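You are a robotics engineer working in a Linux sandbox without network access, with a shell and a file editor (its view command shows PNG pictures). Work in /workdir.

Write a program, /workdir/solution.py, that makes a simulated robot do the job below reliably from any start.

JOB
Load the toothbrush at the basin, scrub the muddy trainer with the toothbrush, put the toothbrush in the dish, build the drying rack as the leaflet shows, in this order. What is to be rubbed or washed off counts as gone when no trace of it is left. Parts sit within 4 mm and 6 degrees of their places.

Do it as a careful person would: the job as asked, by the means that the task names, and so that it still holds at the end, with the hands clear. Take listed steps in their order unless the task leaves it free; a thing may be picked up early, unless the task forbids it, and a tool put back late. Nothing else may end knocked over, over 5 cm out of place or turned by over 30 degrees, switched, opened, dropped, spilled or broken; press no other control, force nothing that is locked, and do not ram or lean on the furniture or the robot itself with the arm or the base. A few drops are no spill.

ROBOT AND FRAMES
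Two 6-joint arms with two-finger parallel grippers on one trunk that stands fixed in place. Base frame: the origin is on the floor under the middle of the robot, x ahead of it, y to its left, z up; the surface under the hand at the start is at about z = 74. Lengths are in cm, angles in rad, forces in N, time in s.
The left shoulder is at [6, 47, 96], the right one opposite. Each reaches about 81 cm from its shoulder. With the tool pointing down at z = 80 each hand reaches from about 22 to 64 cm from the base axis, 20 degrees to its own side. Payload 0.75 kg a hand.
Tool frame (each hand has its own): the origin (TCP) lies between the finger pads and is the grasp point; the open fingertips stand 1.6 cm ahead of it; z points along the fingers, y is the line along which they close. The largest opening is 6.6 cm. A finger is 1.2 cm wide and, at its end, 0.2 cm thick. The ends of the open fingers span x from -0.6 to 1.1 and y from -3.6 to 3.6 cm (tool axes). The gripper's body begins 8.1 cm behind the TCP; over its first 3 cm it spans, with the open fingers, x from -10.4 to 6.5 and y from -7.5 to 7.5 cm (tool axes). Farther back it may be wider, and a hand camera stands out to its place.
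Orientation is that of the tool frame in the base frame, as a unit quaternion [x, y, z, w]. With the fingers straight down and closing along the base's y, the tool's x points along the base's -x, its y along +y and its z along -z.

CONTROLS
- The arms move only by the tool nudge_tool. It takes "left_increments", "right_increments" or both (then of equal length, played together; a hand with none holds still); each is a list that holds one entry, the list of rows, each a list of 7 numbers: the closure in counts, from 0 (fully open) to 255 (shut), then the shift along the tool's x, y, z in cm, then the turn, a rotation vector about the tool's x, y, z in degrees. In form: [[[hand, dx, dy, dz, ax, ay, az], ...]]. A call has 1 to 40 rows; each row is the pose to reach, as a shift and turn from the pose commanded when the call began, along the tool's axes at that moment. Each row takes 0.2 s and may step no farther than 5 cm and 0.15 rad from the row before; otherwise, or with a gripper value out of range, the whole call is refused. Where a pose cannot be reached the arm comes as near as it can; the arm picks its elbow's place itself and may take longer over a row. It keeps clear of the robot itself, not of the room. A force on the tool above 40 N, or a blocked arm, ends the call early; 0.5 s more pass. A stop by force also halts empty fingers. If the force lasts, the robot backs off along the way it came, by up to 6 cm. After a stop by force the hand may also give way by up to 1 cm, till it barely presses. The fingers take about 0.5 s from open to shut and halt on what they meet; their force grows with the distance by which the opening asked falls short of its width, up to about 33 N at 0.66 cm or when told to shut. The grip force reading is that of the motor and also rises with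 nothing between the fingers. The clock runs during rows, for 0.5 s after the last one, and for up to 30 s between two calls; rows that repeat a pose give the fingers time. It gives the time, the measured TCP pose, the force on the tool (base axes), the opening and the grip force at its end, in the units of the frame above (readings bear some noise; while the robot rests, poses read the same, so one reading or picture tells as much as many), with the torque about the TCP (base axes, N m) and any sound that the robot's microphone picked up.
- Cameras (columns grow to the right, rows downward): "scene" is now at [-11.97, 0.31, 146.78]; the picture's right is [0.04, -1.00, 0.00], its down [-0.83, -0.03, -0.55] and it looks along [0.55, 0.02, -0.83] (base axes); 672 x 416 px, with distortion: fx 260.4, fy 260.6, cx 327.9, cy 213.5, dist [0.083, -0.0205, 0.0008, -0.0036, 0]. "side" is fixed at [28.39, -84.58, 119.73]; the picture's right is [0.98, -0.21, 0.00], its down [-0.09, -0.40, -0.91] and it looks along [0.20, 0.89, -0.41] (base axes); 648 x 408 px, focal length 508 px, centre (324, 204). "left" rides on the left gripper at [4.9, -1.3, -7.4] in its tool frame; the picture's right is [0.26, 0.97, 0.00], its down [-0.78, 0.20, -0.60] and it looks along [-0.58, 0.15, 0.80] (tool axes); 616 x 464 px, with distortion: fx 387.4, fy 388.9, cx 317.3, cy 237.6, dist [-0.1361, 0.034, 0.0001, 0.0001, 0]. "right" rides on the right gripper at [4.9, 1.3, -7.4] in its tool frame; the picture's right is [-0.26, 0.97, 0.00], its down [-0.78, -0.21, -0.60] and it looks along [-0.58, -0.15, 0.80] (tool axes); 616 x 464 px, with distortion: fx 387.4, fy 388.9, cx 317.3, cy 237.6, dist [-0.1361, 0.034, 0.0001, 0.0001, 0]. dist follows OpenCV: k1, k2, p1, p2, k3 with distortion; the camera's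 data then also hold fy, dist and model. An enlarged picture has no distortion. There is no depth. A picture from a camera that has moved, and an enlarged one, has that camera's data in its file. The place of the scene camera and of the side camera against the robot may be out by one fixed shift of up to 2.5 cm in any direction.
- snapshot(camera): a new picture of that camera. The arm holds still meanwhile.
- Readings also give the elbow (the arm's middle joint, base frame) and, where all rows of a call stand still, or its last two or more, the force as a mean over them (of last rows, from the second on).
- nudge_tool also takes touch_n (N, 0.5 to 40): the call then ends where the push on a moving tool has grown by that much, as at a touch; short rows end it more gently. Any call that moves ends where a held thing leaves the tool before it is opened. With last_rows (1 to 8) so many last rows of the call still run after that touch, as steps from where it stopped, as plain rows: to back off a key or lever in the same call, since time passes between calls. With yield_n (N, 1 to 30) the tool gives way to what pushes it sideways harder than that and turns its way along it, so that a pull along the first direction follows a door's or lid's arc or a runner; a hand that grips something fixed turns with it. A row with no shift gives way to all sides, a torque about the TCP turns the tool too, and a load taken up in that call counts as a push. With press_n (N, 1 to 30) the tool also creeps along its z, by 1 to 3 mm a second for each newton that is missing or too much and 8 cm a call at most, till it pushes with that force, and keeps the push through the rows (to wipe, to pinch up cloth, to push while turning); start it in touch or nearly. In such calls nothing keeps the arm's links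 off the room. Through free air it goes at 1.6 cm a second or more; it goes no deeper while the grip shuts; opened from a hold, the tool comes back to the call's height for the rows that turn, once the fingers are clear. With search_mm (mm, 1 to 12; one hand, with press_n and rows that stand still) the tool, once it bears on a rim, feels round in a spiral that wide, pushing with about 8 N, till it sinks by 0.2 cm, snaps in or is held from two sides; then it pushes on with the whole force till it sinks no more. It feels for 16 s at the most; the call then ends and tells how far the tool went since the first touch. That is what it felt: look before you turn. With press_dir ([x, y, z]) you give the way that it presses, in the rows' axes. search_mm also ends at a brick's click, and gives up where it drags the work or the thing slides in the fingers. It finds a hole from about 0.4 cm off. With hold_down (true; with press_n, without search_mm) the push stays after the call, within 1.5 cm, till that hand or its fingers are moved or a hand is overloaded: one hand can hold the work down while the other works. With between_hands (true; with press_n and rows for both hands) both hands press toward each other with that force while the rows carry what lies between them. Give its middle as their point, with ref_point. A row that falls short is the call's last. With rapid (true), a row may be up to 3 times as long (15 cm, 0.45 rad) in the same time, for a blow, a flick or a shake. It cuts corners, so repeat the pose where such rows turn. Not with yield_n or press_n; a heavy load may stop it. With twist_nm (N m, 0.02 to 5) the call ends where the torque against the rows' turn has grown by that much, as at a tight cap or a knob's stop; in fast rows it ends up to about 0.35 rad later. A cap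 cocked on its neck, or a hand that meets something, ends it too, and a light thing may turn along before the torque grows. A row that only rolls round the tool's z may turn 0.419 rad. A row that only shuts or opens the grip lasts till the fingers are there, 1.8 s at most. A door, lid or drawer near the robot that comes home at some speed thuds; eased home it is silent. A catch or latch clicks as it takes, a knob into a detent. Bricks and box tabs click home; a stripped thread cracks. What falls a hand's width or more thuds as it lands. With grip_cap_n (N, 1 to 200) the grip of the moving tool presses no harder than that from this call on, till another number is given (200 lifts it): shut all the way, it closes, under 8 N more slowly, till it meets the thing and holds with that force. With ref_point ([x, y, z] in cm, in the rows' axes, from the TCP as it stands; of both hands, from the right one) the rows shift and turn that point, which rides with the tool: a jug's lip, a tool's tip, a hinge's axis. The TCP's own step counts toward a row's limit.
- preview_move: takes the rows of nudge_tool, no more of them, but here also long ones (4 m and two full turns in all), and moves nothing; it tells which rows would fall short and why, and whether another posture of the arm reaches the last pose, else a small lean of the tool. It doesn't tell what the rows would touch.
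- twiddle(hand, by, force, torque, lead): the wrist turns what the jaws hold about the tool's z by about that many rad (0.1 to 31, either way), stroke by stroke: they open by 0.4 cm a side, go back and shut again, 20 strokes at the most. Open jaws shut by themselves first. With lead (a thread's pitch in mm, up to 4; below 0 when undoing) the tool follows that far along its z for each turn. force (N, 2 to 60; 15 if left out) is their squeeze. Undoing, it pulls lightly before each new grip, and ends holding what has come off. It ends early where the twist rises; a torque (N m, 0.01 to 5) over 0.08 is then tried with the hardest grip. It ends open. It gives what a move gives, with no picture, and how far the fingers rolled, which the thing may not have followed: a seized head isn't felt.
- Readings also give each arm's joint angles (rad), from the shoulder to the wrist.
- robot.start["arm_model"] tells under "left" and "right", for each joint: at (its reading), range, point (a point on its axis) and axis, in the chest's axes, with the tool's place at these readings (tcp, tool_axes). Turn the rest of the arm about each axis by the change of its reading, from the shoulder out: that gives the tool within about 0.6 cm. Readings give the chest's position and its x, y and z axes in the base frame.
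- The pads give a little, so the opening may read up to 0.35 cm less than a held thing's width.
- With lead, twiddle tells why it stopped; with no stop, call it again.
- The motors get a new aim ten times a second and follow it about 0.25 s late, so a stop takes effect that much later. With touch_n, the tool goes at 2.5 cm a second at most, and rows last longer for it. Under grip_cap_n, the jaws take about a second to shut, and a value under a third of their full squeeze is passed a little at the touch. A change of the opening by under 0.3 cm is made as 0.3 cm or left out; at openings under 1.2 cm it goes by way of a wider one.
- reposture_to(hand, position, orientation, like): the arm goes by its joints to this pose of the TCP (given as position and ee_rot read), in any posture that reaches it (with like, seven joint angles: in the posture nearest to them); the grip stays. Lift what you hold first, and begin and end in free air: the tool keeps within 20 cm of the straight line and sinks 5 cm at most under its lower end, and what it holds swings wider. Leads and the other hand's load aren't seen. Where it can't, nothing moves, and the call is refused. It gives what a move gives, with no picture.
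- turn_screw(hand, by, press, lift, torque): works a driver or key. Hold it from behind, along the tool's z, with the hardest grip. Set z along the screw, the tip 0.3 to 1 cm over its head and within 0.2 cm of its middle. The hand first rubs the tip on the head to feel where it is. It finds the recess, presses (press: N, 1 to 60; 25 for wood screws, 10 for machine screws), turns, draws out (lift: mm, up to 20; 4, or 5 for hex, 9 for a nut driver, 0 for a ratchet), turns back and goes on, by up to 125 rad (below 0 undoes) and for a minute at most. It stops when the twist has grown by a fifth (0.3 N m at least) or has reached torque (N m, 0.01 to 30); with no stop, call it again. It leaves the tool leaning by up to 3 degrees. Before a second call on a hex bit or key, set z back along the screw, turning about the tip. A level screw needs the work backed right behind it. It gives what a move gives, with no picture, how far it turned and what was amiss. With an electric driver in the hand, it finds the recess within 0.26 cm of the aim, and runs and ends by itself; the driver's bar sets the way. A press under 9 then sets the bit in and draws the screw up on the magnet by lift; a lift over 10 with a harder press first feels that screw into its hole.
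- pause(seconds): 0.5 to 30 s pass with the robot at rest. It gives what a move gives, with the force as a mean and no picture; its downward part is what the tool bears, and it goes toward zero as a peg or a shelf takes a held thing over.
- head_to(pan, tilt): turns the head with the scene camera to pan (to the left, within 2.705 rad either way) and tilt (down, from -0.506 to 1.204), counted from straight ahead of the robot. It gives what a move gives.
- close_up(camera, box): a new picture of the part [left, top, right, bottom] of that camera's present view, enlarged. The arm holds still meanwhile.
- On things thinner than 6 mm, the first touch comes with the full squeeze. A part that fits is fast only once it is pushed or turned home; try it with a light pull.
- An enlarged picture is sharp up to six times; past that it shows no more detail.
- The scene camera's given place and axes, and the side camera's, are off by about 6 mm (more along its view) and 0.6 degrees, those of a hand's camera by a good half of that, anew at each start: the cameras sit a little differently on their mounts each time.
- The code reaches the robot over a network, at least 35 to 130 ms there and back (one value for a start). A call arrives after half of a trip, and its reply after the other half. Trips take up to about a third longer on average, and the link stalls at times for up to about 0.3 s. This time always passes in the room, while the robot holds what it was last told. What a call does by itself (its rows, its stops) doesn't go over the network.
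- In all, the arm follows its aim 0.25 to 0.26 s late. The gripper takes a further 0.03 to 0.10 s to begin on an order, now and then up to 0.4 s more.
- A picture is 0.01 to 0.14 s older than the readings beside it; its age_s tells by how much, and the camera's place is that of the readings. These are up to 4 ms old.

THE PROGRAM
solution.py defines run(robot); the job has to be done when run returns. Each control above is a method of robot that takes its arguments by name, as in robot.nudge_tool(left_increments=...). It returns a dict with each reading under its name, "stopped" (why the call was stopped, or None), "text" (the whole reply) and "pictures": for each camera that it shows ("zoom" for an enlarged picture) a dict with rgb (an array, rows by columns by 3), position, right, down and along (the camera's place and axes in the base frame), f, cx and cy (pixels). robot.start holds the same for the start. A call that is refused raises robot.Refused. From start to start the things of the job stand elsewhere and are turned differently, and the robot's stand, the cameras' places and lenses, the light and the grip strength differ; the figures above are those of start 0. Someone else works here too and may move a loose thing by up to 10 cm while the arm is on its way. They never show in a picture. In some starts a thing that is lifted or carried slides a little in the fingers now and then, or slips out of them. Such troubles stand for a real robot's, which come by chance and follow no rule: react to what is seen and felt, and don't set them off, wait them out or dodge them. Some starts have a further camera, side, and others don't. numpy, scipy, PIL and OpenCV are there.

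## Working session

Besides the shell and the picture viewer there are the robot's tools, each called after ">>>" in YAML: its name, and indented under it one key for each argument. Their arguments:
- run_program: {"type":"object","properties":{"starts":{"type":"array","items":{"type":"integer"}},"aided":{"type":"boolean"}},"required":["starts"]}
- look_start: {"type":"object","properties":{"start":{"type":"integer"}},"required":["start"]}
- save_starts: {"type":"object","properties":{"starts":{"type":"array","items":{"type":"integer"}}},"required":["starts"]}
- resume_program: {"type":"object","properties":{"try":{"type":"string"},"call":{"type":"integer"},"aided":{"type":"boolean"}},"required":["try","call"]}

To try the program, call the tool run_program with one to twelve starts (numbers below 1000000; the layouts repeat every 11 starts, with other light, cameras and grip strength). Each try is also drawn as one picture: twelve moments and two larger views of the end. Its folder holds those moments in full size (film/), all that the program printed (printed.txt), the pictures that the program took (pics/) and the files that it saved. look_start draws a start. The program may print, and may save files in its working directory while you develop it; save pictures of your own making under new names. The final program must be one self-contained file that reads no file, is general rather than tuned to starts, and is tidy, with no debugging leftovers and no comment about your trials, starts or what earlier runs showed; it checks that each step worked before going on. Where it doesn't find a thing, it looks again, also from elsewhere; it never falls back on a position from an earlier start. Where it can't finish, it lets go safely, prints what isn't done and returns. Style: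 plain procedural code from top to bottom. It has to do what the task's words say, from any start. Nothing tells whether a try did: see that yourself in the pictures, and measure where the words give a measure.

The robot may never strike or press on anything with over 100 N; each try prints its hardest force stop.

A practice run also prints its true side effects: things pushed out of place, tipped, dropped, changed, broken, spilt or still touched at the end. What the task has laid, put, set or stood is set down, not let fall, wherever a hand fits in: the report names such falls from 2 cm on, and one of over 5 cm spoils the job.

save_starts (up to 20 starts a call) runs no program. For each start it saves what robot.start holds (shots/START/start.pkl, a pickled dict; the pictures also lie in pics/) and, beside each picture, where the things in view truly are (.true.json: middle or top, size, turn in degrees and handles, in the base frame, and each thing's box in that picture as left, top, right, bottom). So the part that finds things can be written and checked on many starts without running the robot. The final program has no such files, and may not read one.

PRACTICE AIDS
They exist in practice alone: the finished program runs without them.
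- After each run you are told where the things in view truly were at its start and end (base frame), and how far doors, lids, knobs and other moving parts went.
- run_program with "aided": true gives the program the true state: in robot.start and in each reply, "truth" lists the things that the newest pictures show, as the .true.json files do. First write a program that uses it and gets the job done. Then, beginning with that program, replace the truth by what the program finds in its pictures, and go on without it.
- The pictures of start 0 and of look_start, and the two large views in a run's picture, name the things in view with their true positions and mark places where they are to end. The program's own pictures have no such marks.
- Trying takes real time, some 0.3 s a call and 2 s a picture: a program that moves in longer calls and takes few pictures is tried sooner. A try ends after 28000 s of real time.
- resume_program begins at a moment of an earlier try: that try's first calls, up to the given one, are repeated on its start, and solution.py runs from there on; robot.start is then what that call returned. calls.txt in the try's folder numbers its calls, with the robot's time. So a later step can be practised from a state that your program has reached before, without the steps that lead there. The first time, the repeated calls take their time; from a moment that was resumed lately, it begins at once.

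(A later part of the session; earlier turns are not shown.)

```bash
cd /workdir/dev; cat pa_wash.py pb_job.py d_aid.py t_dev.py; cat r13.py; cat score.py; cat ed.py; cat n.sh
```

```text
# ---------------------------------------------------------------- washing

BRISTLES = np.array([7.55, 0, -0.75])
TOE = box(np.arange(5.5, 11.1, 0.1), np.arange(-3.0, 3.01, 0.1), [0])[:, :2].reshape(56, 61, 2)


def on_upper(trainer, spots):
    """The points of the trainer's upper over these spots of its own ground plan, in the base frame."""
    rows = np.array([np.interp(spots[:, 0], UPPER[:, 0], column) for column in UPPER.T]).T
    z = [np.interp(trainer['side'] * y, row[2:7], row[9:14]) for y, row in zip(spots[:, 1], rows)]
    return apply(trainer['T'], np.c_[spots, z])


def find_mud(world, trainer):
    """The spots of the trainer's toe that are browner than its cloth."""
    points = on_upper(trainer, TOE.reshape(-1, 2))
    view = scene_view(world, points)
    pixels = np.float32(project(view, points)).reshape(TOE.shape)
    colours = cv2.GaussianBlur(cv2.remap(view['image'], pixels[..., 0], pixels[..., 1], cv2.INTER_LINEAR), (0, 0), 1.5)
    brown = (colours[..., 0] - colours[..., 2]) / (colours[..., 0] + colours[..., 2] + 1e-6)
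    cap = np.linalg.norm((TOE - (8.2, 0)) / (2.0, 2.1), axis=-1) < 1
    if not sample(view['valid'], pixels[cap], False).all():
        raise Mishap("the %s's toe is hidden" % trainer['name'])
    brown -= np.percentile(brown[cap], 10)
    muddy = cap & (brown > 0.12)
    note('mud', int(muddy.sum()), brown[cap].max(), TOE[muddy].mean(0) if muddy.any() else '', mud_picture(world, colours, brown, cap))
    return TOE[muddy]


def dip_poses(world):
    """The brush with its bristles under water and its handle clear of the basin's rim, each pose with its cost."""
    brush = world['things']['toothbrush']
    top, centre = heights(world, [brush], 0.5), world['things']['basin']['T'][:3, 3] + (0, 0, 1.8)
    found = [(pose(centre + beyond * rz(yaw * DEG)[:, 0], rz(yaw * DEG) @ ry(dip * DEG) @ rx(roll * DEG)) @ pose(-BRISTLES),
              (roll / 70) ** 2 + (yaw / 200) ** 2) for beyond, dip in ((-1.5, 42), (0, 35), (1.8, 29))
             for yaw in range(-120, 121, 15) for roll in range(-48, 49, 12)]
    return [(T, cost) for T, cost in found if above(top, apply(T, brush['skin'])) > 0.3]


def scrub_poses(world, trainer, spot):
    """The brush across the toe with its bristles a little over the spot and its handle clear, each pose with its cost."""
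    brush = world['things']['toothbrush']
    point, ahead, behind = apply(inverse(trainer['T']), on_upper(trainer, spot + np.array([[0, 0], [1.2, 0], [-1.2, 0]])))
    sloping = trainer['T'] @ pose(point + (0, 0, 1), ry(np.arctan2(behind[2] - ahead[2], 2.4)))
    top, handle = heights(world, [brush], 1.5), brush['skin'][brush['skin'][:, 0] < 0.5]
    found = [(sloping @ pose(R=rz(side * (90 + more) * DEG)) @ pose(-BRISTLES), abs(more) / 60 + 0.1 * (side < 0))
             for side in (1, -1) for more in (-15, 0, 15, 30, 45)]
    return [(T, cost) for T, cost in found if above(top, apply(T, handle)) > 1.5]


def dish_poses(world):
    """The brush in the middle of the dish, resting on its bristles and its tail."""
    return [world['things']['dish']['T'] @ pose([0, 0, 0.85], rz((yaw + more) * DEG) @ ry(-2.3 * DEG))
            for more in (0, -6, 6) for yaw in (0, 180)]


def best_pose(world, arm, G, options, top=None):
    """Of the poses of the brush held by G, with their costs, the best for the arm: its worth and the pose."""
    top = heights(world, [world['things']['toothbrush']]) if top is None else top
    rated = [(worth([comfort(arm, T @ G, 1.6, top)], dict(cost=cost)), T) for T, cost in options]
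    return max(rated, key=lambda pair: pair[0], default=(-np.inf, None))


def reached(world, arm, options):
    """The best of these poses for the brush as it is held."""
    value, T = best_pose(world, arm, arm['grasp'], options)
    if value == -np.inf:
        raise Mishap("the toothbrush doesn't get there as it is held")
    return T


def brush_hold(world, T, by_head, needs):
    """The worth, arm and grasp of the best hold on the brush at T that reaches a pose in each of the lists."""
    brush = world['things']['toothbrush']
    top, best = heights(world, [brush]), (-np.inf, None, None)
    among = [(arm, grasp) for arm in world['arms'].values() for grasp in brush['grasps']
             if (grasp['G'][0, 3] > 4) == by_head]
    for arm, grasp, value in holds(world, brush, T, top, among):
        total = worth([value], grasp)
        for options, least in needs:
            if total > best[0]:
                total += max(best_pose(world, arm, grasp['G'], options, top)[0], least)
        best = max(best, (total, arm, grasp), key=lambda hold: hold[0])
    return best


def load_brush(world):
    """Takes the brush by its handle, holds the bristles under water and lays it back."""
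    brush, basin = at_hand(world, 'toothbrush'), at_hand(world, 'basin')
    _, arm, grasp = brush_hold(world, brush['T'], False, [(dip_poses(world), -np.inf)])
    if arm is None:
        raise Mishap('no arm can bring the toothbrush to the basin')
    pick(world, arm, brush, grasp)
    in_basin = inverse(pose(basin['T'][:3, 3])) @ reached(world, arm, dip_poses(world))
    travel(world, arm, within_reach(arm, raised(pose(basin['T'][:3, 3]) @ in_basin @ arm['grasp'], 7)))
    look(world, arm, basin)
    look(world, arm, brush)
    goal = reached(world, arm, [(pose(basin['T'][:3, 3]) @ in_basin, 0)]) @ arm['grasp']
    glide(world, arm, raised(goal, 6), 1.0)
    glide(world, arm, goal, 1.0)
    take_readings(world, world['robot'].pause(seconds=2))
    look(world, arm, brush)
    world['wet'] = apply(brush['T'], BRISTLES)[2] < TABLE + WATER - 0.6
    note('under water', TABLE + WATER - apply(brush['T'], BRISTLES)[2])
    glide(world, arm, raised(tool(arm), 7), 1.0)
    take_readings(world, world['robot'].pause(seconds=1.5))
    put(world, arm, arm['source'])
    return world['wet']


def stroke(world, arm, trainer, spot, R):
    """Strokes over the spot, the tool turned as R, toward the tip of the toe: that way the trainer isn't pushed off."""
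    start, end = on_upper(trainer, spot + np.array([[-1.3, 0], [1.4, 0]])) - R @ apply(inverse(arm['grasp']), BRISTLES)
    places = [start + (0, 0, 0.7), start - (0, 0, 0.35), end - (0, 0, 0.55), end + (0, 0, 0.7)] * 6
    glide(world, arm, pose(start + (0, 0, 1), R), 1.0)
    follow(world, arm, [joints_to(arm, pose(place, R)) for place in places], 1.0, False)
    glide(world, arm, pose(start + (0, 0, 6), R), 1.0, False)


def scrub(world):
    """Takes the wet brush by its head, where it can press, and scrubs till no mud is left, and then a little more."""
    brush, trainer = at_hand(world, 'toothbrush'), at_hand(world, 'right trainer')
    if world.get('clean'):
        return True
    if not world['wet']:
        load_brush(world)
        return False
    if 'patch' not in world:
        spots = find_mud(world, trainer)
        if not len(spots):
            raise Mishap('no mud is seen on the trainer')
        world['patch'], world['finish'] = spots.mean(0), [(0.7, 0), (0, 0)]
    needs = [(scrub_poses(world, trainer, world['patch']), -np.inf), ([(T, 0) for T in dish_poses(world)], -1)]
    _, arm, grasp = brush_hold(world, brush['T'], True, needs)
    if arm is None:
        raise Mishap('no arm can bring the toothbrush to the trainer')
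    pick(world, arm, brush, grasp)
    T = reached(world, arm, scrub_poses(world, trainer, world['patch']))
    travel(world, arm, raised(T @ arm['grasp'], 5))
    R = (T @ arm['grasp'])[:3, :3]
    for bout in range(10):
        look(world, arm, trainer)
        look(world, arm, brush)
        spots = find_mud(world, trainer)
        if not len(spots) and not world['finish']:
            world['clean'] = True
            value, T = best_pose(world, arm, arm['grasp'], [(T, 0) for T in dish_poses(world)])
            put(world, arm, T if value > -np.inf else arm['source'])
            return True
        bare = apply(arm['grasp'], finger_points(arm['width']))[:, 2].min() - BRISTLES[2]
        note('bare', bare, gap(T, brush['T'])[3:] / DEG)
        if bare < 0.25 or length(gap(T, brush['T'])[3:]) > 15 * DEG:
            break
        stroke(world, arm, trainer, spots.mean(0) if len(spots) else world['patch'] + world['finish'].pop(), R)
    else:
        world['wet'] = False
    put(world, arm, arm['source'])
    return False


# ---------------------------------------------------------------- the job

DEPTHS = dict(frame=2.4, rail=1.3)
MIDDLES = dict(frame=(0, 0, 8.25), insole=(-4.85, 0, 0))
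# The kinds of part that keep a thing from being taken out again.
COVERED_BY = dict(brush=(), trainer=('rail',), frame=('rail',), rail=('insole',), insole=())


def in_order(world):
    """The things to be placed, in the order of the task and the leaflet, each given its place on the tray."""
    things = world['things']
    frames = sorted((things['frame1'], things['frame2']), key=lambda frame: frame['T'][1, 3])
    rails = sorted((things['rail1'], things['rail2']), key=lambda rail: -rail['T'][1, 3])
    parts = [things['right trainer'], things['left trainer'], *frames, *rails, things['left insole'], things['right insole']]
    places = ((0.12, -5.6, 0.86), (0.12, 5.6, 0.86), (0, -13.2, 0.4), (0, 13.2, 0.4), (6, 0, 16.2), (-6, 0, 16.2),
              (-0.08, 5.6, 16.8), (-0.08, -5.6, 16.8))
    for part, place in zip(parts, places):
        part['place'] = pose(place)
    return [things['toothbrush']] + parts


def goals_of(world, thing):
    """The poses that are alike at the thing's place."""
    if thing['kind'] == 'brush':
        return dish_poses(world)
    T = world['things']['tray']['T'] @ thing['place']
    return [T, T @ pose(R=rz(np.pi))] if thing['kind'] in DEPTHS else [T]


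def misplaced(world, thing):
    """How far the thing is from its place, in cm; fifteen degrees count as one. The dish leaves more room."""
    marks = np.array([[0, 0, 0], MIDDLES.get(thing['kind'], (0, 0, 0))])
    return min(max(np.linalg.norm(apply(thing['T'], marks) - apply(goal, marks), axis=1).max(),
                   length(gap(thing['T'], goal)[3:]) / DEG / 15)
               for goal in goals_of(world, thing)) / (5 if thing['kind'] == 'brush' else 1)


def in_place(world, thing):
    return not thing['lost'] and misplaced(world, thing) < 0.4


def bring(world, thing):
    """Moves the thing once: to its place or to a stopover. Tells whether it was well in its place already."""
    at_hand(world, thing['name'])
    at_hand(world, 'dish' if thing['kind'] == 'brush' else 'tray')
    goals, off = goals_of(world, thing), misplaced(world, thing)
    note('==', thing['name'], 'off by', off, thing['lost'], gap(goals[0], thing['T']) * U)
    if off < (0.3 if thing['kind'] in DEPTHS else min(0.2 + 0.02 * thing['moves'], 0.34)):
        return True
    arm, grasp, T = next_move(world, thing, goals)
    note(arm['hand'], grasp['G'][:3, 3], grasp['G'][:3, 2], T[:3, 3], grasp['drift'] * U)
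    final = any(T is goal for goal in goals)
    if final and thing.pop('left by', None) is grasp and off < 0.7:
        grasp['drift'] += 0.4 * gap(T, thing['T']) * (1, 1, 0, 0, 0, 1)
    thing['moves'] += 1
    pick(world, arm, thing, grasp)
    if final and thing['kind'] in DEPTHS:
        fit_in(world, arm, T, DEPTHS[thing['kind']])
    else:
        put(world, arm, moved(T, -final * grasp['drift']))
        thing['left by'] = grasp if final else None
    return False


def persist(world, step, *arguments):
    """Tries a step till it tells that it is done."""
    for _ in range(12):
        try:
            withdraw(world)
            review(world)
            if step(world, *arguments):
                return True
        except (Mishap, world['robot'].Refused) as mishap:
            print('Trying again:', mishap)
            note('MISHAP', mishap)
    return False


def build(world, order):
    """Places the things one by one, and puts right what has been disturbed while it can still be reached."""
    for count, thing in enumerate(order):
        if not persist(world, bring, thing) and not in_place(world, thing):
            return
        for earlier in order[:count]:
            covered = any(other['kind'] in COVERED_BY[earlier['kind']] for other in order[:count + 1])
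            if not covered and not in_place(world, earlier):
                persist(world, bring, earlier)
        save_world(world, 'w%d' % (count + 3))


def clear_hands(world):
    """Leaves the hands empty and away from the things. What can't be taken back is set down where it is."""
    for _ in range(4):
        try:
            withdraw(world)
            return
        except (Mishap, world['robot'].Refused):
            for arm in world['arms'].values():
                with contextlib.suppress(Mishap, world['robot'].Refused):
                    set_down_here(world, arm)


def run(robot):
    robot = Spy(robot)
    world = new_world(robot)
    undone = ['loading the toothbrush', 'scrubbing the trainer', 'putting the toothbrush in the dish', 'building the rack']
    try:
        if get_ready(world):
            order = in_order(world)
            save_world(world, 'w0')
            if persist(world, load_brush):
                del undone[0]
                save_world(world, 'w1')
                if persist(world, scrub):
                    save_world(world, 'w2')
                    build(world, order)
                    undone = ['placing the ' + thing['name'] for thing in order if not in_place(world, thing)]
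    finally:
        clear_hands(world)
        robot.snapshot(camera='scene'); robot.dump()
    print('Not done: ' + ', '.join(undone) if undone else 'All done.')


# ---- development aids
import pickle, time
np.set_printoptions(precision=2, suppress=True, linewidth=200)
def truth_poses(truth):
    out = {}; seen = set()
    for t in truth:
        n = t['name']
        if 'centre' not in t or 'yaw' not in t or (n, tuple(t['centre'])) in seen: continue
        seen.add((n, tuple(t['centre']))); c = np.array(t['centre']); a = t['yaw'] * DEG; g = np.r_[c[:2], TABLE]
        if n == 'rack tray': out['tray'] = pose(g, rz(a + np.pi / 2))
        if n == 'side frame': out['frame' + '12'['frame1' in out]] = pose(c, rz(a - np.pi / 2) @ rx(np.pi / 2)) @ pose([0, 0, -8.25])
        if n == 'cross rail': out['rail' + '12'['rail1' in out]] = pose(c, rz(a + np.pi / 2))
        if 'washed insole' in n: out[n.split()[0] + ' insole'] = pose(c, rz(a)) @ pose([4.85, -(.3 if 'left' in n else -.3), -.2])
        if 'trainer' in n: out['left trainer' if 'washed' in n else 'right trainer'] = pose(g, rz(a))
        if n == 'toothbrush': out['toothbrush'] = pose(c + [0, 0, .03], rz(a))
        if n == 'basin': out['basin'] = pose(g)
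        if n == 'dish': out['dish'] = pose(g, rz(a + np.pi / 2))
    return out
NOTES = []; T0 = time.time()
def note(*a):
    line_ = ' '.join(('%.2f' % x if isinstance(x, float) else str(x)) for x in a)
    NOTES.append(line_)
    with open('notes.txt', 'a') as f: f.write('%4d ' % (time.time() - T0) + line_ + '\n')
class Spy:
    """records every call for offline replay"""
    def __init__(self, robot):
        self.r = robot; self.start = robot.start; self.Refused = robot.Refused; self.log = [('start', {}, dict(robot.start))]; self.truth = robot.start.get('truth')
    def __getattr__(self, n):
        f = getattr(self.r, n)
        def g(**k):
            r = f(**k); self.log.append((n, k, dict(r))); self.last = r; return r
        return g
    def dump(self): pickle.dump(self.log, open('log.pkl', 'wb'))
def save_world(world, name):
    pickle.dump({k: v for k, v in world.items() if k != 'robot'}, open(name + '.pkl', 'wb'))
    note('saved', name, 'after call', len(world['robot'].log) - 1)
U = np.array([1, 1, 1, 57.3, 57.3, 57.3])
LOOKS = []
def versus(world, thing, views, things):
    """saves the overlay and compares with the truth"""
    ims = []
    for v in views:
        im = np.clip(215 * np.maximum(v['image'], 0) ** .75, 0, 255).astype(np.uint8); im[~v['valid']] //= 2
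        p = outline(v, things, 5.0)
        if p is not None:
            off, f = find_borders(v, p, 3)
            for q, o, ff in zip(p['pixel'], off, f): cv2.circle(im, tuple(np.int32(np.rint(q * 8))), 7, (0, 255, 0) if ff and abs(o) < 1.8 else (255, 0, 0), -1, cv2.LINE_AA, 3)
        ims.append(cv2.resize(im, (int(im.shape[1] * 416 / im.shape[0]), 416), interpolation=cv2.INTER_AREA))
    n = world.get('calls', 0) + len(world['robot'].log) - 1
    cv2.imwrite('look_%03d.jpg' % n, np.hstack(ims)[:, :, ::-1])
    ts = [t for r in world['robot'].log[-len(views):] if r != 0 for t in r[2].get('truth', []) if 'centre' in t and t['name'] == TRUE_NAME(thing['name'])]
    tr = [t for r in world['robot'].log if r != 0 for t in r[2].get('truth', []) if t['name'] == 'rack tray']
    if not ts or not tr: return '#%d' % n
    c = centre_of(thing) - np.r_[world['things']['tray']['T'][:2, 3] - tr[-1]['centre'][:2], 0]; t = min(ts, key=lambda t: length(c - t['centre']))
    return '#%d err %s yaw %.1f/%s tilt %.1f/%s' % (n, c - t['centre'], heading(thing['T']) / DEG, t.get('yaw'), np.arccos(min(thing['T'][2, 2], 1)) / DEG, t.get('tilt'))
def TRUE_NAME(name):
    return {'right trainer': 'muddy trainer', 'left trainer': 'washed trainer', 'left insole': 'left washed insole', 'right insole': 'right washed insole'}.get(name, 'side frame' if 'frame' in name else 'cross rail' if 'rail' in name else name)
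def centre_of(thing):
    return apply(thing['T'], {'trainer': (0, 0, 5.3), 'frame': (0, 0, 8.25), 'insole': (-4.85, .3 * thing['side'], .2)}.get(thing['kind'], (0, 0, 0)))
def save_world(world, name):
    n = world.get('calls', 0) + len(world['robot'].log) - 1
    pickle.dump(dict({k: v for k, v in world.items() if k != 'robot'}, calls=n), open(name + '.pkl', 'wb'))
    note('saved', name, 'after call', n)
plain_in_order = in_order
def in_order(world):
    order = plain_in_order(world); world['order'] = [t['name'] for t in order]; return order
def load_world(robot, run, name):
    world = pickle.load(open('/workdir/runs/%s/%s.pkl' % (run, name), 'rb')); world['robot'] = robot
    fresh = new_things()
    world.setdefault('wet', True)
    for n, t in world['things'].items():
        t['shape'] = fresh[n]['shape']; prepare(t)
        for k, v in fresh[n].items(): t.setdefault(k, v)
    return world
def slim(world):
    w = {k: v for k, v in world.items() if k not in ('robot', 'view')}
    w['things'] = {n: {k: v for k, v in t.items() if k not in ('grasps', 'shape', 'skin', 'hanging', 'resting')} for n, t in world['things'].items()}
    w['arms'] = {h: dict(a, held=a['held'] and w['things'][a['held']['name']]) for h, a in world['arms'].items()}
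    w['scene'] = dict(world['scene'], lens=dict(world['scene']['lens'], rgb=np.zeros(world['scene']['lens']['rgb'].shape[:2] + (0,))))
    return w
plain_look = look
def look(world, arm, thing, *a, **k):
    if 'offline_look' not in world['robot'].__dict__:
        n = len(world['robot'].log) - 1
        pickle.dump((slim(world), arm['hand'], thing['name'], a, k, n), open('look_%03d.pkl' % (n + 2 + world.get('calls', 0)), 'wb'))
    return plain_look(world, arm, thing, *a, **k)
def mud_picture(world, colours, brown, cap):
    n = world.get('calls', 0) + len(world['robot'].log) - 1
    a = np.clip(300 * np.maximum(colours, 0) ** .75, 0, 255); b = np.repeat(np.clip(brown * 600, 0, 255)[..., None], 3, 2); b[~cap, 2] = 120; b[cap & (brown > .12), 1:] = 0
    cv2.imwrite('mud_%03d.png' % n, cv2.resize(np.uint8(np.vstack([a[::-1, ::-1], b[::-1, ::-1]])), None, fx=3, fy=3)[:, :, ::-1])
    return '#%d' % n
RESUME = None
if RESUME:
  def run(robot):
    robot = Spy(robot)
    try:
        world = load_world(robot, *RESUME); k = int(RESUME[1][1:])
        order = sorted([t for t in world['things'].values() if 'place' in t], key=lambda t: 0)
        order = [world['things'][n] for n in world['order']]
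        if k < 1: persist(world, load_brush)
        if k < 2: persist(world, scrub)
        build(world, order)
        print([t['name'] for t in order if not in_place(world, t)])
        clear_hands(world); robot.snapshot(camera='scene')
    finally: robot.dump()
exec(open('/workdir/dev/replay.py').read())
class R0: log=[0]
def world_of(run,name):
    return load_world(R0,run,name)
if __name__=='__main__':
  for run in ('027_start13','027_start14'):
    w=world_of(run,'w6'); th=w['things']['frame2']; goals=goals_of(w,th)
    print(run, th['T'][:3,3], [a['errors']*np.r_[[57]*6,1,1,1,57,57] for a in w['arms'].values()])
    top=heights(w,[th])
    here=holds(w,th,th['T'],top)
    for a,g,v in here[:12]: print(' here',a['hand'],g['G'][:3,3],g['G'][:3,2],g['final'],round(v,2))
    print(len(here))
    among=[(a,g) for a in w['arms'].values() for g in th['grasps'] if g['final']]
    for goal in goals:
        there=holds(w,th,goal,top,among); print('there',len(there),[(a['hand'],round(v,2)) for a,g,v in there[:4]])
    st=stopovers(w,th,goals[0]); print('stopovers',len(st))
    for T in st[::max(len(st)//12,1)]: print('   ',apply(T,[0,0,8.25]),T[:2,2])
import pickle,sys,glob,numpy as np
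np.set_printoptions(precision=2,suppress=True,linewidth=200)
def score(truth):
    T={}
    for t in truth:
        if 'centre' in t: T.setdefault(t['name'],[]).append(t)
    tr=T['rack tray'][0]; fr=sorted(T.get('side frame',[]),key=lambda t:t['centre'][1])
    a=np.radians(tr['yaw']+90)
    if len(fr)==2 and fr[0]['centre'][2]>82 and fr[1]['centre'][2]>82:
        d=np.subtract(fr[1]['centre'],fr[0]['centre']); a=np.clip(np.arctan2(-d[0],d[1]),a-.009,a+.009)
    R=np.array([[np.cos(a),-np.sin(a),0],[np.sin(a),np.cos(a),0],[0,0,1]]); o=np.r_[tr['centre'][:2],74]
    goals={'muddy trainer':[(0,-5.6,6.17)],'washed trainer':[(0,5.6,6.17)],'side frame':[(0,13.2,8.62),(0,-13.2,8.62)],'cross rail':[(6,0,16.2),(-6,0,16.2)],'left washed insole':[(-4.8,5.82,17)],'right washed insole':[(-4.8,-5.82,17)]}
    out=[];worst=0
    for n,g in goals.items():
        for t in T.get(n,[]):
            e=min((R.T@(t['centre']-o)-x for x in g),key=np.linalg.norm); worst=max(worst,np.linalg.norm(e))
            out.append('%s(%+.1f %+.1f %+d)'%(n[0]+n.split()[-1][0],e[0],e[1],round((t['yaw']-np.degrees(a)+45)%90-45)))
    if 'toothbrush' in T and 'dish' in T:
        b=T['toothbrush'][0]; d=[x for x in T['dish']][0]; out.append('brush %.1f z%.1f'%(np.hypot(*np.subtract(b['centre'],d['centre'])[:2]),b['centre'][2]))
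    return 'worst %.2f n=%d '%(worst,len(out))+' '.join(out)
if __name__=='__main__':
  for d in sorted(glob.glob('/workdir/runs/%s*'%sys.argv[1])):
    log=pickle.load(open(d+'/log.pkl','rb'))
    try: print(d[14:],score([r for n,k,r in log if n=='snapshot' and k['camera']=='scene'][-1]['truth']))
    except Exception as e: print(d,repr(e))
def sub(f,a,b,n=1):
    s=open(f).read(); assert a in s,(f,a); open(f,'w').write(s.replace(a,b,n))
def swap(f,start,end,new):
    s=open(f).read(); a=s.index(start); b=s.index(end,a) if end else len(s); open(f,'w').write(s[:a]+new+s[b:])
#!/bin/bash
# notes of a run, shortened
cd /workdir/runs/$1*${2:+_start$2}; grep -v Warn printed.txt; cat notes.txt | sed 's/hand \[[^]]*\]//; s/  */ /g' | grep -v ' localise\| refit' | cut -c1-170
```

View /workdir/start0/pics/000_scene.png

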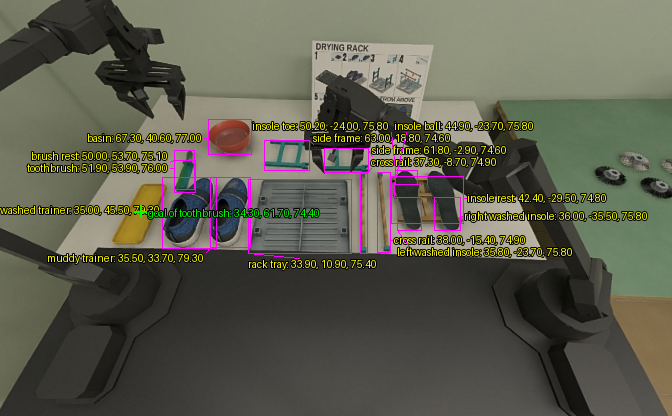

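```bash
cd /workdir/dev; ls -t | head -60 | tr '\n' ' '; echo; ls ../shots | tr '\n' ' '; echo; cat replay.py; grep -l next_move *.py; df -h /workdir | tail -1; du -sh ../runs
```

```text
r14.py r13.py d_aid.py t_dev.py p7_ready.py p9_carry.py p5_find.py p1_geom.py pb_job.py p4_arm.py p6_plan.py r12.py score.py t_spot.py p8_grasp.py p2_shapes.py r11.py r10.py r9.py replay.py pa_wash.py p3_see.py n.sh t_plan2.py mudmap.py r8.py r7.py calls.py r5.py r6.py ed.py r4.py t_look.py redump.py dv2.py build.sh t_plan.py lay.py r2.py r3.py r1.py t_ready.py colstat.py an_move.py t_move.py rests.py shapes_dev.py crops2.py crops.py leafchk.py armfit3.py theta.pkl armfit2.py armfit.py ba2.py v1.py ba1.py fing.py dv.py fric.py 
0 1 10 2 3 4 5 6 7 8 9 
exec(open('/workdir/dev/dv2.py').read())
class Replay:
    class Refused(Exception): pass
    def __init__(s, run):
        s.log0 = pickle.load(open('/workdir/runs/%s/log.pkl' % run, 'rb')); s.start = s.log0[0][2]; s.k = 0; s.log=[0]
    def __getattr__(s, n):
        def g(**k):
            s.k += 1; s.log.append(0)
            name, kw, r = s.log0[s.k]
            assert name == n, (s.k, name, n)
            return r
        return g
def note(*a): print(' '.join(('%.2f' % x if isinstance(x, float) else str(x)) for x in a))
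def truth_of(reply, name):
    key={'right trainer':'muddy trainer','left trainer':'washed trainer','left insole':'left washed insole','right insole':'right washed insole'}.get(name, 'side frame' if 'frame' in name else 'cross rail' if 'rail' in name else name)
    return [t for t in reply.get('truth',[]) if t['name']==key and 'centre' in t]
def centre_of(thing):
    c={'trainer':(0,0,5.3),'frame':(0,0,8.25),'insole':(-4.85,.3*thing['side'],.2),'brush':(0,0,0)}.get(thing['kind'],(0,0,0))
    return apply(thing['T'],c)
FORMS={}
def relook(run,n,log=None):
    world,hand,name,a,k,at=pickle.load(open('/workdir/runs/%s/look_%03d.pkl'%(run,n),'rb'))
    R=Replay.__new__(Replay); R.log0=log or pickle.load(open('/workdir/runs/%s/log.pkl'%run,'rb')); R.k=at; R.log=[0]*(at+1); R.offline_look=1
    world['robot']=R; fresh=new_things()
    for m,t in world['things'].items():
        if m not in FORMS: FORMS[m]=fresh[m]; prepare(FORMS[m])
        for key in ('hanging','resting','grasps'): t[key]=FORMS[m][key]
        t.update(t['hanging' if any(a['held'] is t for a in world['arms'].values()) else 'resting'])
    return world,world['arms'][hand],world['things'][name],a,k
def against_truth(world,thing):
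    R=world['robot']; c=centre_of(thing)
    ts=truth_of(R.log0[R.k][2],thing['name'])+truth_of(R.log0[R.k-1][2],thing['name']); tr=truth_of(R.log0[R.k][2],'rack tray')+truth_of(R.start if 'start' in R.__dict__ else R.log0[0][2],'rack tray')
    if not ts: return 'no truth'
    g=np.r_[world['things']['tray']['T'][:2,3]-tr[0]['centre'][:2],0] if tr else 0
    t=min(ts,key=lambda t:length(c-t['centre']))
    return 'err %s yaw %.1f/%s tilt %.1f/%s'%(c-g-t['centre'],heading(thing['T'])/DEG,t.get('yaw'),np.arccos(thing['T'][2,2])/DEG,t.get('tilt'))
p8_grasp.py
pb_job.py
t_plan.py
/dev/vda        252G   11G   71G  14% /
9.2G	../runs
```

```bash
cd /workdir/dev; cat dv2.py; cat t_plan.py; cat t_plan2.py; cat r14.py; ls ../runs | tail -40 | tr '\n' ' '
```

```text
import pickle,json,glob,sys,time
for f in sorted(glob.glob('/workdir/dev/p[0-9a-z]_*.py'))+['/workdir/dev/d_aid.py']:
    exec(compile(open(f).read(),f,'exec'))
np.set_printoptions(precision=2, suppress=True, linewidth=200)
def tone(view,gain=1.): return np.clip(215*gain*np.maximum(view['image'],0)**.75,0,255).astype(np.uint8)
def overlay(view, things, span=4, gain=1.0, scale=1):
    im = cv2.resize(tone(view,gain), None, fx=scale, fy=scale)
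    p = outline(view, things, 4.0)
    if p is not None:
        off, f = find_borders(view, p, span)
        for q, o, ff in zip(p['pixel'], off, f):
            cv2.circle(im, tuple(np.int32(np.rint(((q + .5) * scale - .5) * 8))), 6, (0, 255, 0) if ff and abs(o) < 1.8 else (255, 0, 0), -1, cv2.LINE_AA, 3)
    return im
def wire(view,things,gain=1.,scale=1):
    im = cv2.resize(tone(view,gain), None, fx=scale, fy=scale)
    for n,t,p,_ in paint(view,things)[1]: cv2.polylines(im,[np.int32(((p+.5)*scale-.5)*8)],True,(255,255,0),1,cv2.LINE_AA,3)
    return im
def show(ims, n=2, name='/workdir/m.png'):
    if not isinstance(ims, list): ims = [ims]; n = 1
    h = max(i.shape[0] for i in ims); w = max(i.shape[1] for i in ims); W = np.zeros((h * ((len(ims) + n - 1) // n), w * n, 3), np.uint8)
    for k, i in enumerate(ims): W[k // n * h:k // n * h + i.shape[0], k % n * w:k % n * w + i.shape[1]] = i
    cv2.imwrite(name, W[:, :, ::-1])
def read_pose(r, h): return pose(r[h + '_position'], Rotation.from_quat(r[h + '_ee_rot']).as_matrix())
exec(open('/workdir/dev/lay.py').read())
note=lambda *a: print('%.2f'%a[-1],end=' ')
for s in map(int,sys.argv[1:]):
    w=layout(s); th=w['things']; print('== layout',s)
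    fr=sorted(['frame1','frame2'],key=lambda n:th[n]['T'][1,3]); ra=sorted(['rail1','rail2'],key=lambda n:-th[n]['T'][1,3])
    for kind,names in (('trainer',['right trainer','left trainer']),('frame',fr),('rail',ra),('insole',['left insole','right insole'])):
        for n,goals in zip(names,places(w,kind)):
            for k in range(3):
                t0=time.time()
                try: arm,g,T=next_move(w,th[n],goals)
                except Trouble as e: print(e); th[n]['T']=goals[0]; break
                done=any(T is x for x in goals); th[n]['T']=T
                print(n,arm['hand'],describe(th[n],g),'' if done else 'VIA %s %d'%(T[:3,3].round(0),heading(T)/DEG),'%.0fs'%(time.time()-t0))
                if done: break
exec(open('/workdir/dev/lay.py').read())
note=lambda *a: print('%.2f'%a[-1],end=' ')
for s in range(11):
    w=layout(s); th=w['things']; t0=time.time(); tr=th['right trainer']; sp=np.array([8,.3]); b=th['toothbrush']
    for head,needs in ((False,[(dip_poses(w),-np.inf)]),(True,[(scrub_poses(w,tr,sp),-np.inf),([(T,0) for T in dish_poses(w)],-1)])):
        v,arm,g=brush_hold(w,b['T'],head,needs)
        if arm is None: print(s,head,'NONE'); continue
        top=heights(w,[b]); o=[best_pose(w,arm,g['G'],x,top) for x,_ in needs]
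        print(s,'%.2f'%v,describe(b,g),'x',g['G'][0,0].round(1),'pick %.2f'%comfort(arm,b['T']@g['G'],3.2,top),*['| %.2f yaw %d dip %d roll %d'%(v,heading(T)/DEG,-np.arcsin(T[2,0])/DEG,np.arctan2(T[2,1],T[2,2])/DEG) for v,T in o],'%.0fs'%(time.time()-t0))
__name__='x'; exec(open('/workdir/dev/r13.py').read())
w,arm,th,a,k=relook('027_start19',60)
w['things']['toothbrush']['grasps']=FORMS['toothbrush']['grasps']
top=heights(w,[th]); G=arm['grasp']; print(G[:3,3],G[:3,2])
r=[(worth([comfort(arm,T@G,1.6,top)],dict(cost=c)),ease(arm,T@G),ease(arm,backed(T@G,3)),comfort(arm,T@G,1.6,top),T[:3,0],joints_to(arm,T@G)) for T,c in dip_poses(w)]
for x in sorted(r,key=lambda x:-x[1])[:8]: print(np.array(x[:4]),x[4],x[5])
w=world_of('027_start19','w0'); br=w['things']['toothbrush']; top=heights(w,[br]); D=dip_poses(w)
for a,g,v in holds(w,br,br['T'],top,[(w['arms']['left'],g) for g in br['grasps'] if g['G'][0,3]<4])[:60:4]:
    b,T=best_pose(w,a,g['G'],D,top); print(g['G'][:3,3],g['G'][:3,2],round(v,2),round(g['cost'],2),round(b,2), T is not None and round(ease(a,T@g['G']),2))
010_start5 010_start8 011_start0 012_start0 013_start0 014_start0 015_start0 016_start0 017_start0 018_start0 019_start0 020_start0 021_start0 022_start0 023_start0 024_start0 025_start1 025_start2 025_start3 025_start4 026_start10 026_start11 026_start4 026_start5 026_start6 026_start7 026_start8 026_start9 027_start12 027_start13 027_start14 027_start15 027_start16 027_start17 027_start18 027_start19 027_start20 027_start21 027_start22 027_start23 
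```

```bash
cd /workdir/dev; for s in 13 14; do ./n.sh 027 $s | grep -v ' look\| measure' | tail -22 | cut -c1-150; done; ls ../runs/027_start13/film ../runs/027_start13/pics | head -20
```

```text
 507 MISHAP no arm can bring the frame2 to its place
 508 == frame2 off by 27.76 False [24.41 0.36 0.2 89.9 5.21 5.48]
 509 move frame2 -inf
 509 MISHAP no arm can bring the frame2 to its place
 511 == frame2 off by 27.76 False [24.41 0.36 0.2 89.9 5.21 5.48]
 512 move frame2 -inf
 512 MISHAP no arm can bring the frame2 to its place
 513 == frame2 off by 27.76 False [24.41 0.36 0.2 89.9 5.21 5.48]
 514 move frame2 -inf
 514 MISHAP no arm can bring the frame2 to its place
 515 == frame2 off by 27.76 False [24.41 0.36 0.2 89.9 5.21 5.48]
 516 move frame2 -inf
 516 MISHAP no arm can bring the frame2 to its place
 517 == frame2 off by 27.76 False [24.41 0.36 0.2 89.9 5.21 5.48]
 518 move frame2 -inf
 518 MISHAP no arm can bring the frame2 to its place
 519 == frame2 off by 27.76 False [24.41 0.36 0.2 89.9 5.21 5.48]
 520 move frame2 -inf
 520 MISHAP no arm can bring the frame2 to its place
 521 == frame2 off by 27.76 False [24.41 0.36 0.2 89.9 5.21 5.48]
 523 move frame2 -inf
 523 MISHAP no arm can bring the frame2 to its place
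 664 MISHAP no arm can bring the frame2 to its place
 665 == frame2 off by 26.36 False [24.32 1.2 0.2 90. -1.21 -1.31]
 666 move frame2 -inf
 666 MISHAP no arm can bring the frame2 to its place
 668 == frame2 off by 26.36 False [24.32 1.2 0.2 90. -1.21 -1.31]
 669 move frame2 -inf
 669 MISHAP no arm can bring the frame2 to its place
 670 == frame2 off by 26.36 False [24.32 1.2 0.2 90. -1.21 -1.31]
 671 move frame2 -inf
 671 MISHAP no arm can bring the frame2 to its place
 672 == frame2 off by 26.36 False [24.32 1.2 0.2 90. -1.21 -1.31]
 673 move frame2 -inf
 673 MISHAP no arm can bring the frame2 to its place
 674 == frame2 off by 26.36 False [24.32 1.2 0.2 90. -1.21 -1.31]
 675 move frame2 -inf
 675 MISHAP no arm can bring the frame2 to its place
 677 == frame2 off by 26.36 False [24.32 1.2 0.2 90. -1.21 -1.31]
 678 move frame2 -inf
 678 MISHAP no arm can bring the frame2 to its place
 679 == frame2 off by 26.36 False [24.32 1.2 0.2 90. -1.21 -1.31]
 680 move frame2 -inf
 680 MISHAP no arm can bring the frame2 to its place
../runs/027_start13/film:
00_0s.png
01_25s.png
02_60s.png
03_93s.png
04_145s.png
05_212s.png
06_246s.png
07_317s.png
08_333s.png
09_336s.png
10_339s.png
11_341s.png

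../runs/027_start13/pics:
000_left.json
000_left.png
000_right.json
000_right.png
000_scene.json
```

```bash
cd /workdir/dev; cat lay.py; python3 - <<'E'
import cv2,numpy as np,glob
ims=[cv2.imread(sorted(glob.glob('/workdir/runs/027_start%d/pics/*_scene.png'%s))[-1]) for s in (13,14)]
cv2.imwrite('/workdir/m.png',np.vstack([cv2.resize(i[70:290,100:580],None,fx=2,fy=2,interpolation=cv2.INTER_CUBIC) for i in ims]))
E
```

```text
exec(open('/workdir/dev/replay.py').read())
def layout(s):
    st=pickle.load(open('/workdir/shots/%d/start.pkl'%s,'rb')); P={}
    tr=[]
    for c in ('scene','side','left','right'):
        try: t=json.load(open('/workdir/shots/%d/pics/000_%s.true.json'%(s,c)))
        except FileNotFoundError: continue
        tr+=t if isinstance(t,list) else t['things']
    P=truth_poses(tr)
    if 'dish' not in P: P['dish']=pose({0:[34.3,61.7,74],8:[33,53,74]}[s])
    class R: start=st
    w=new_world(R)
    for n,t in w['things'].items():
        t['T']=P[n]
        if t['kind']=='frame' and (t['T'][:3,:3]@inverse(t['lying'])[:3,:3])[2,2]<0: t['T']=t['T']@pose(R=rz(np.pi))
        add_rest(w,t)
    for a in w['arms'].values(): a['q']=joints_to(a,parking(a)); a['order']=a['q']
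    return w
def describe(thing,g):
    G=thing['lying']@g['G']; z=G[:3,2]
    return 'at %s z %s cost %.2f'%(np.round(g['G'][:3,3],1),np.round(z,2),g['cost'])
```

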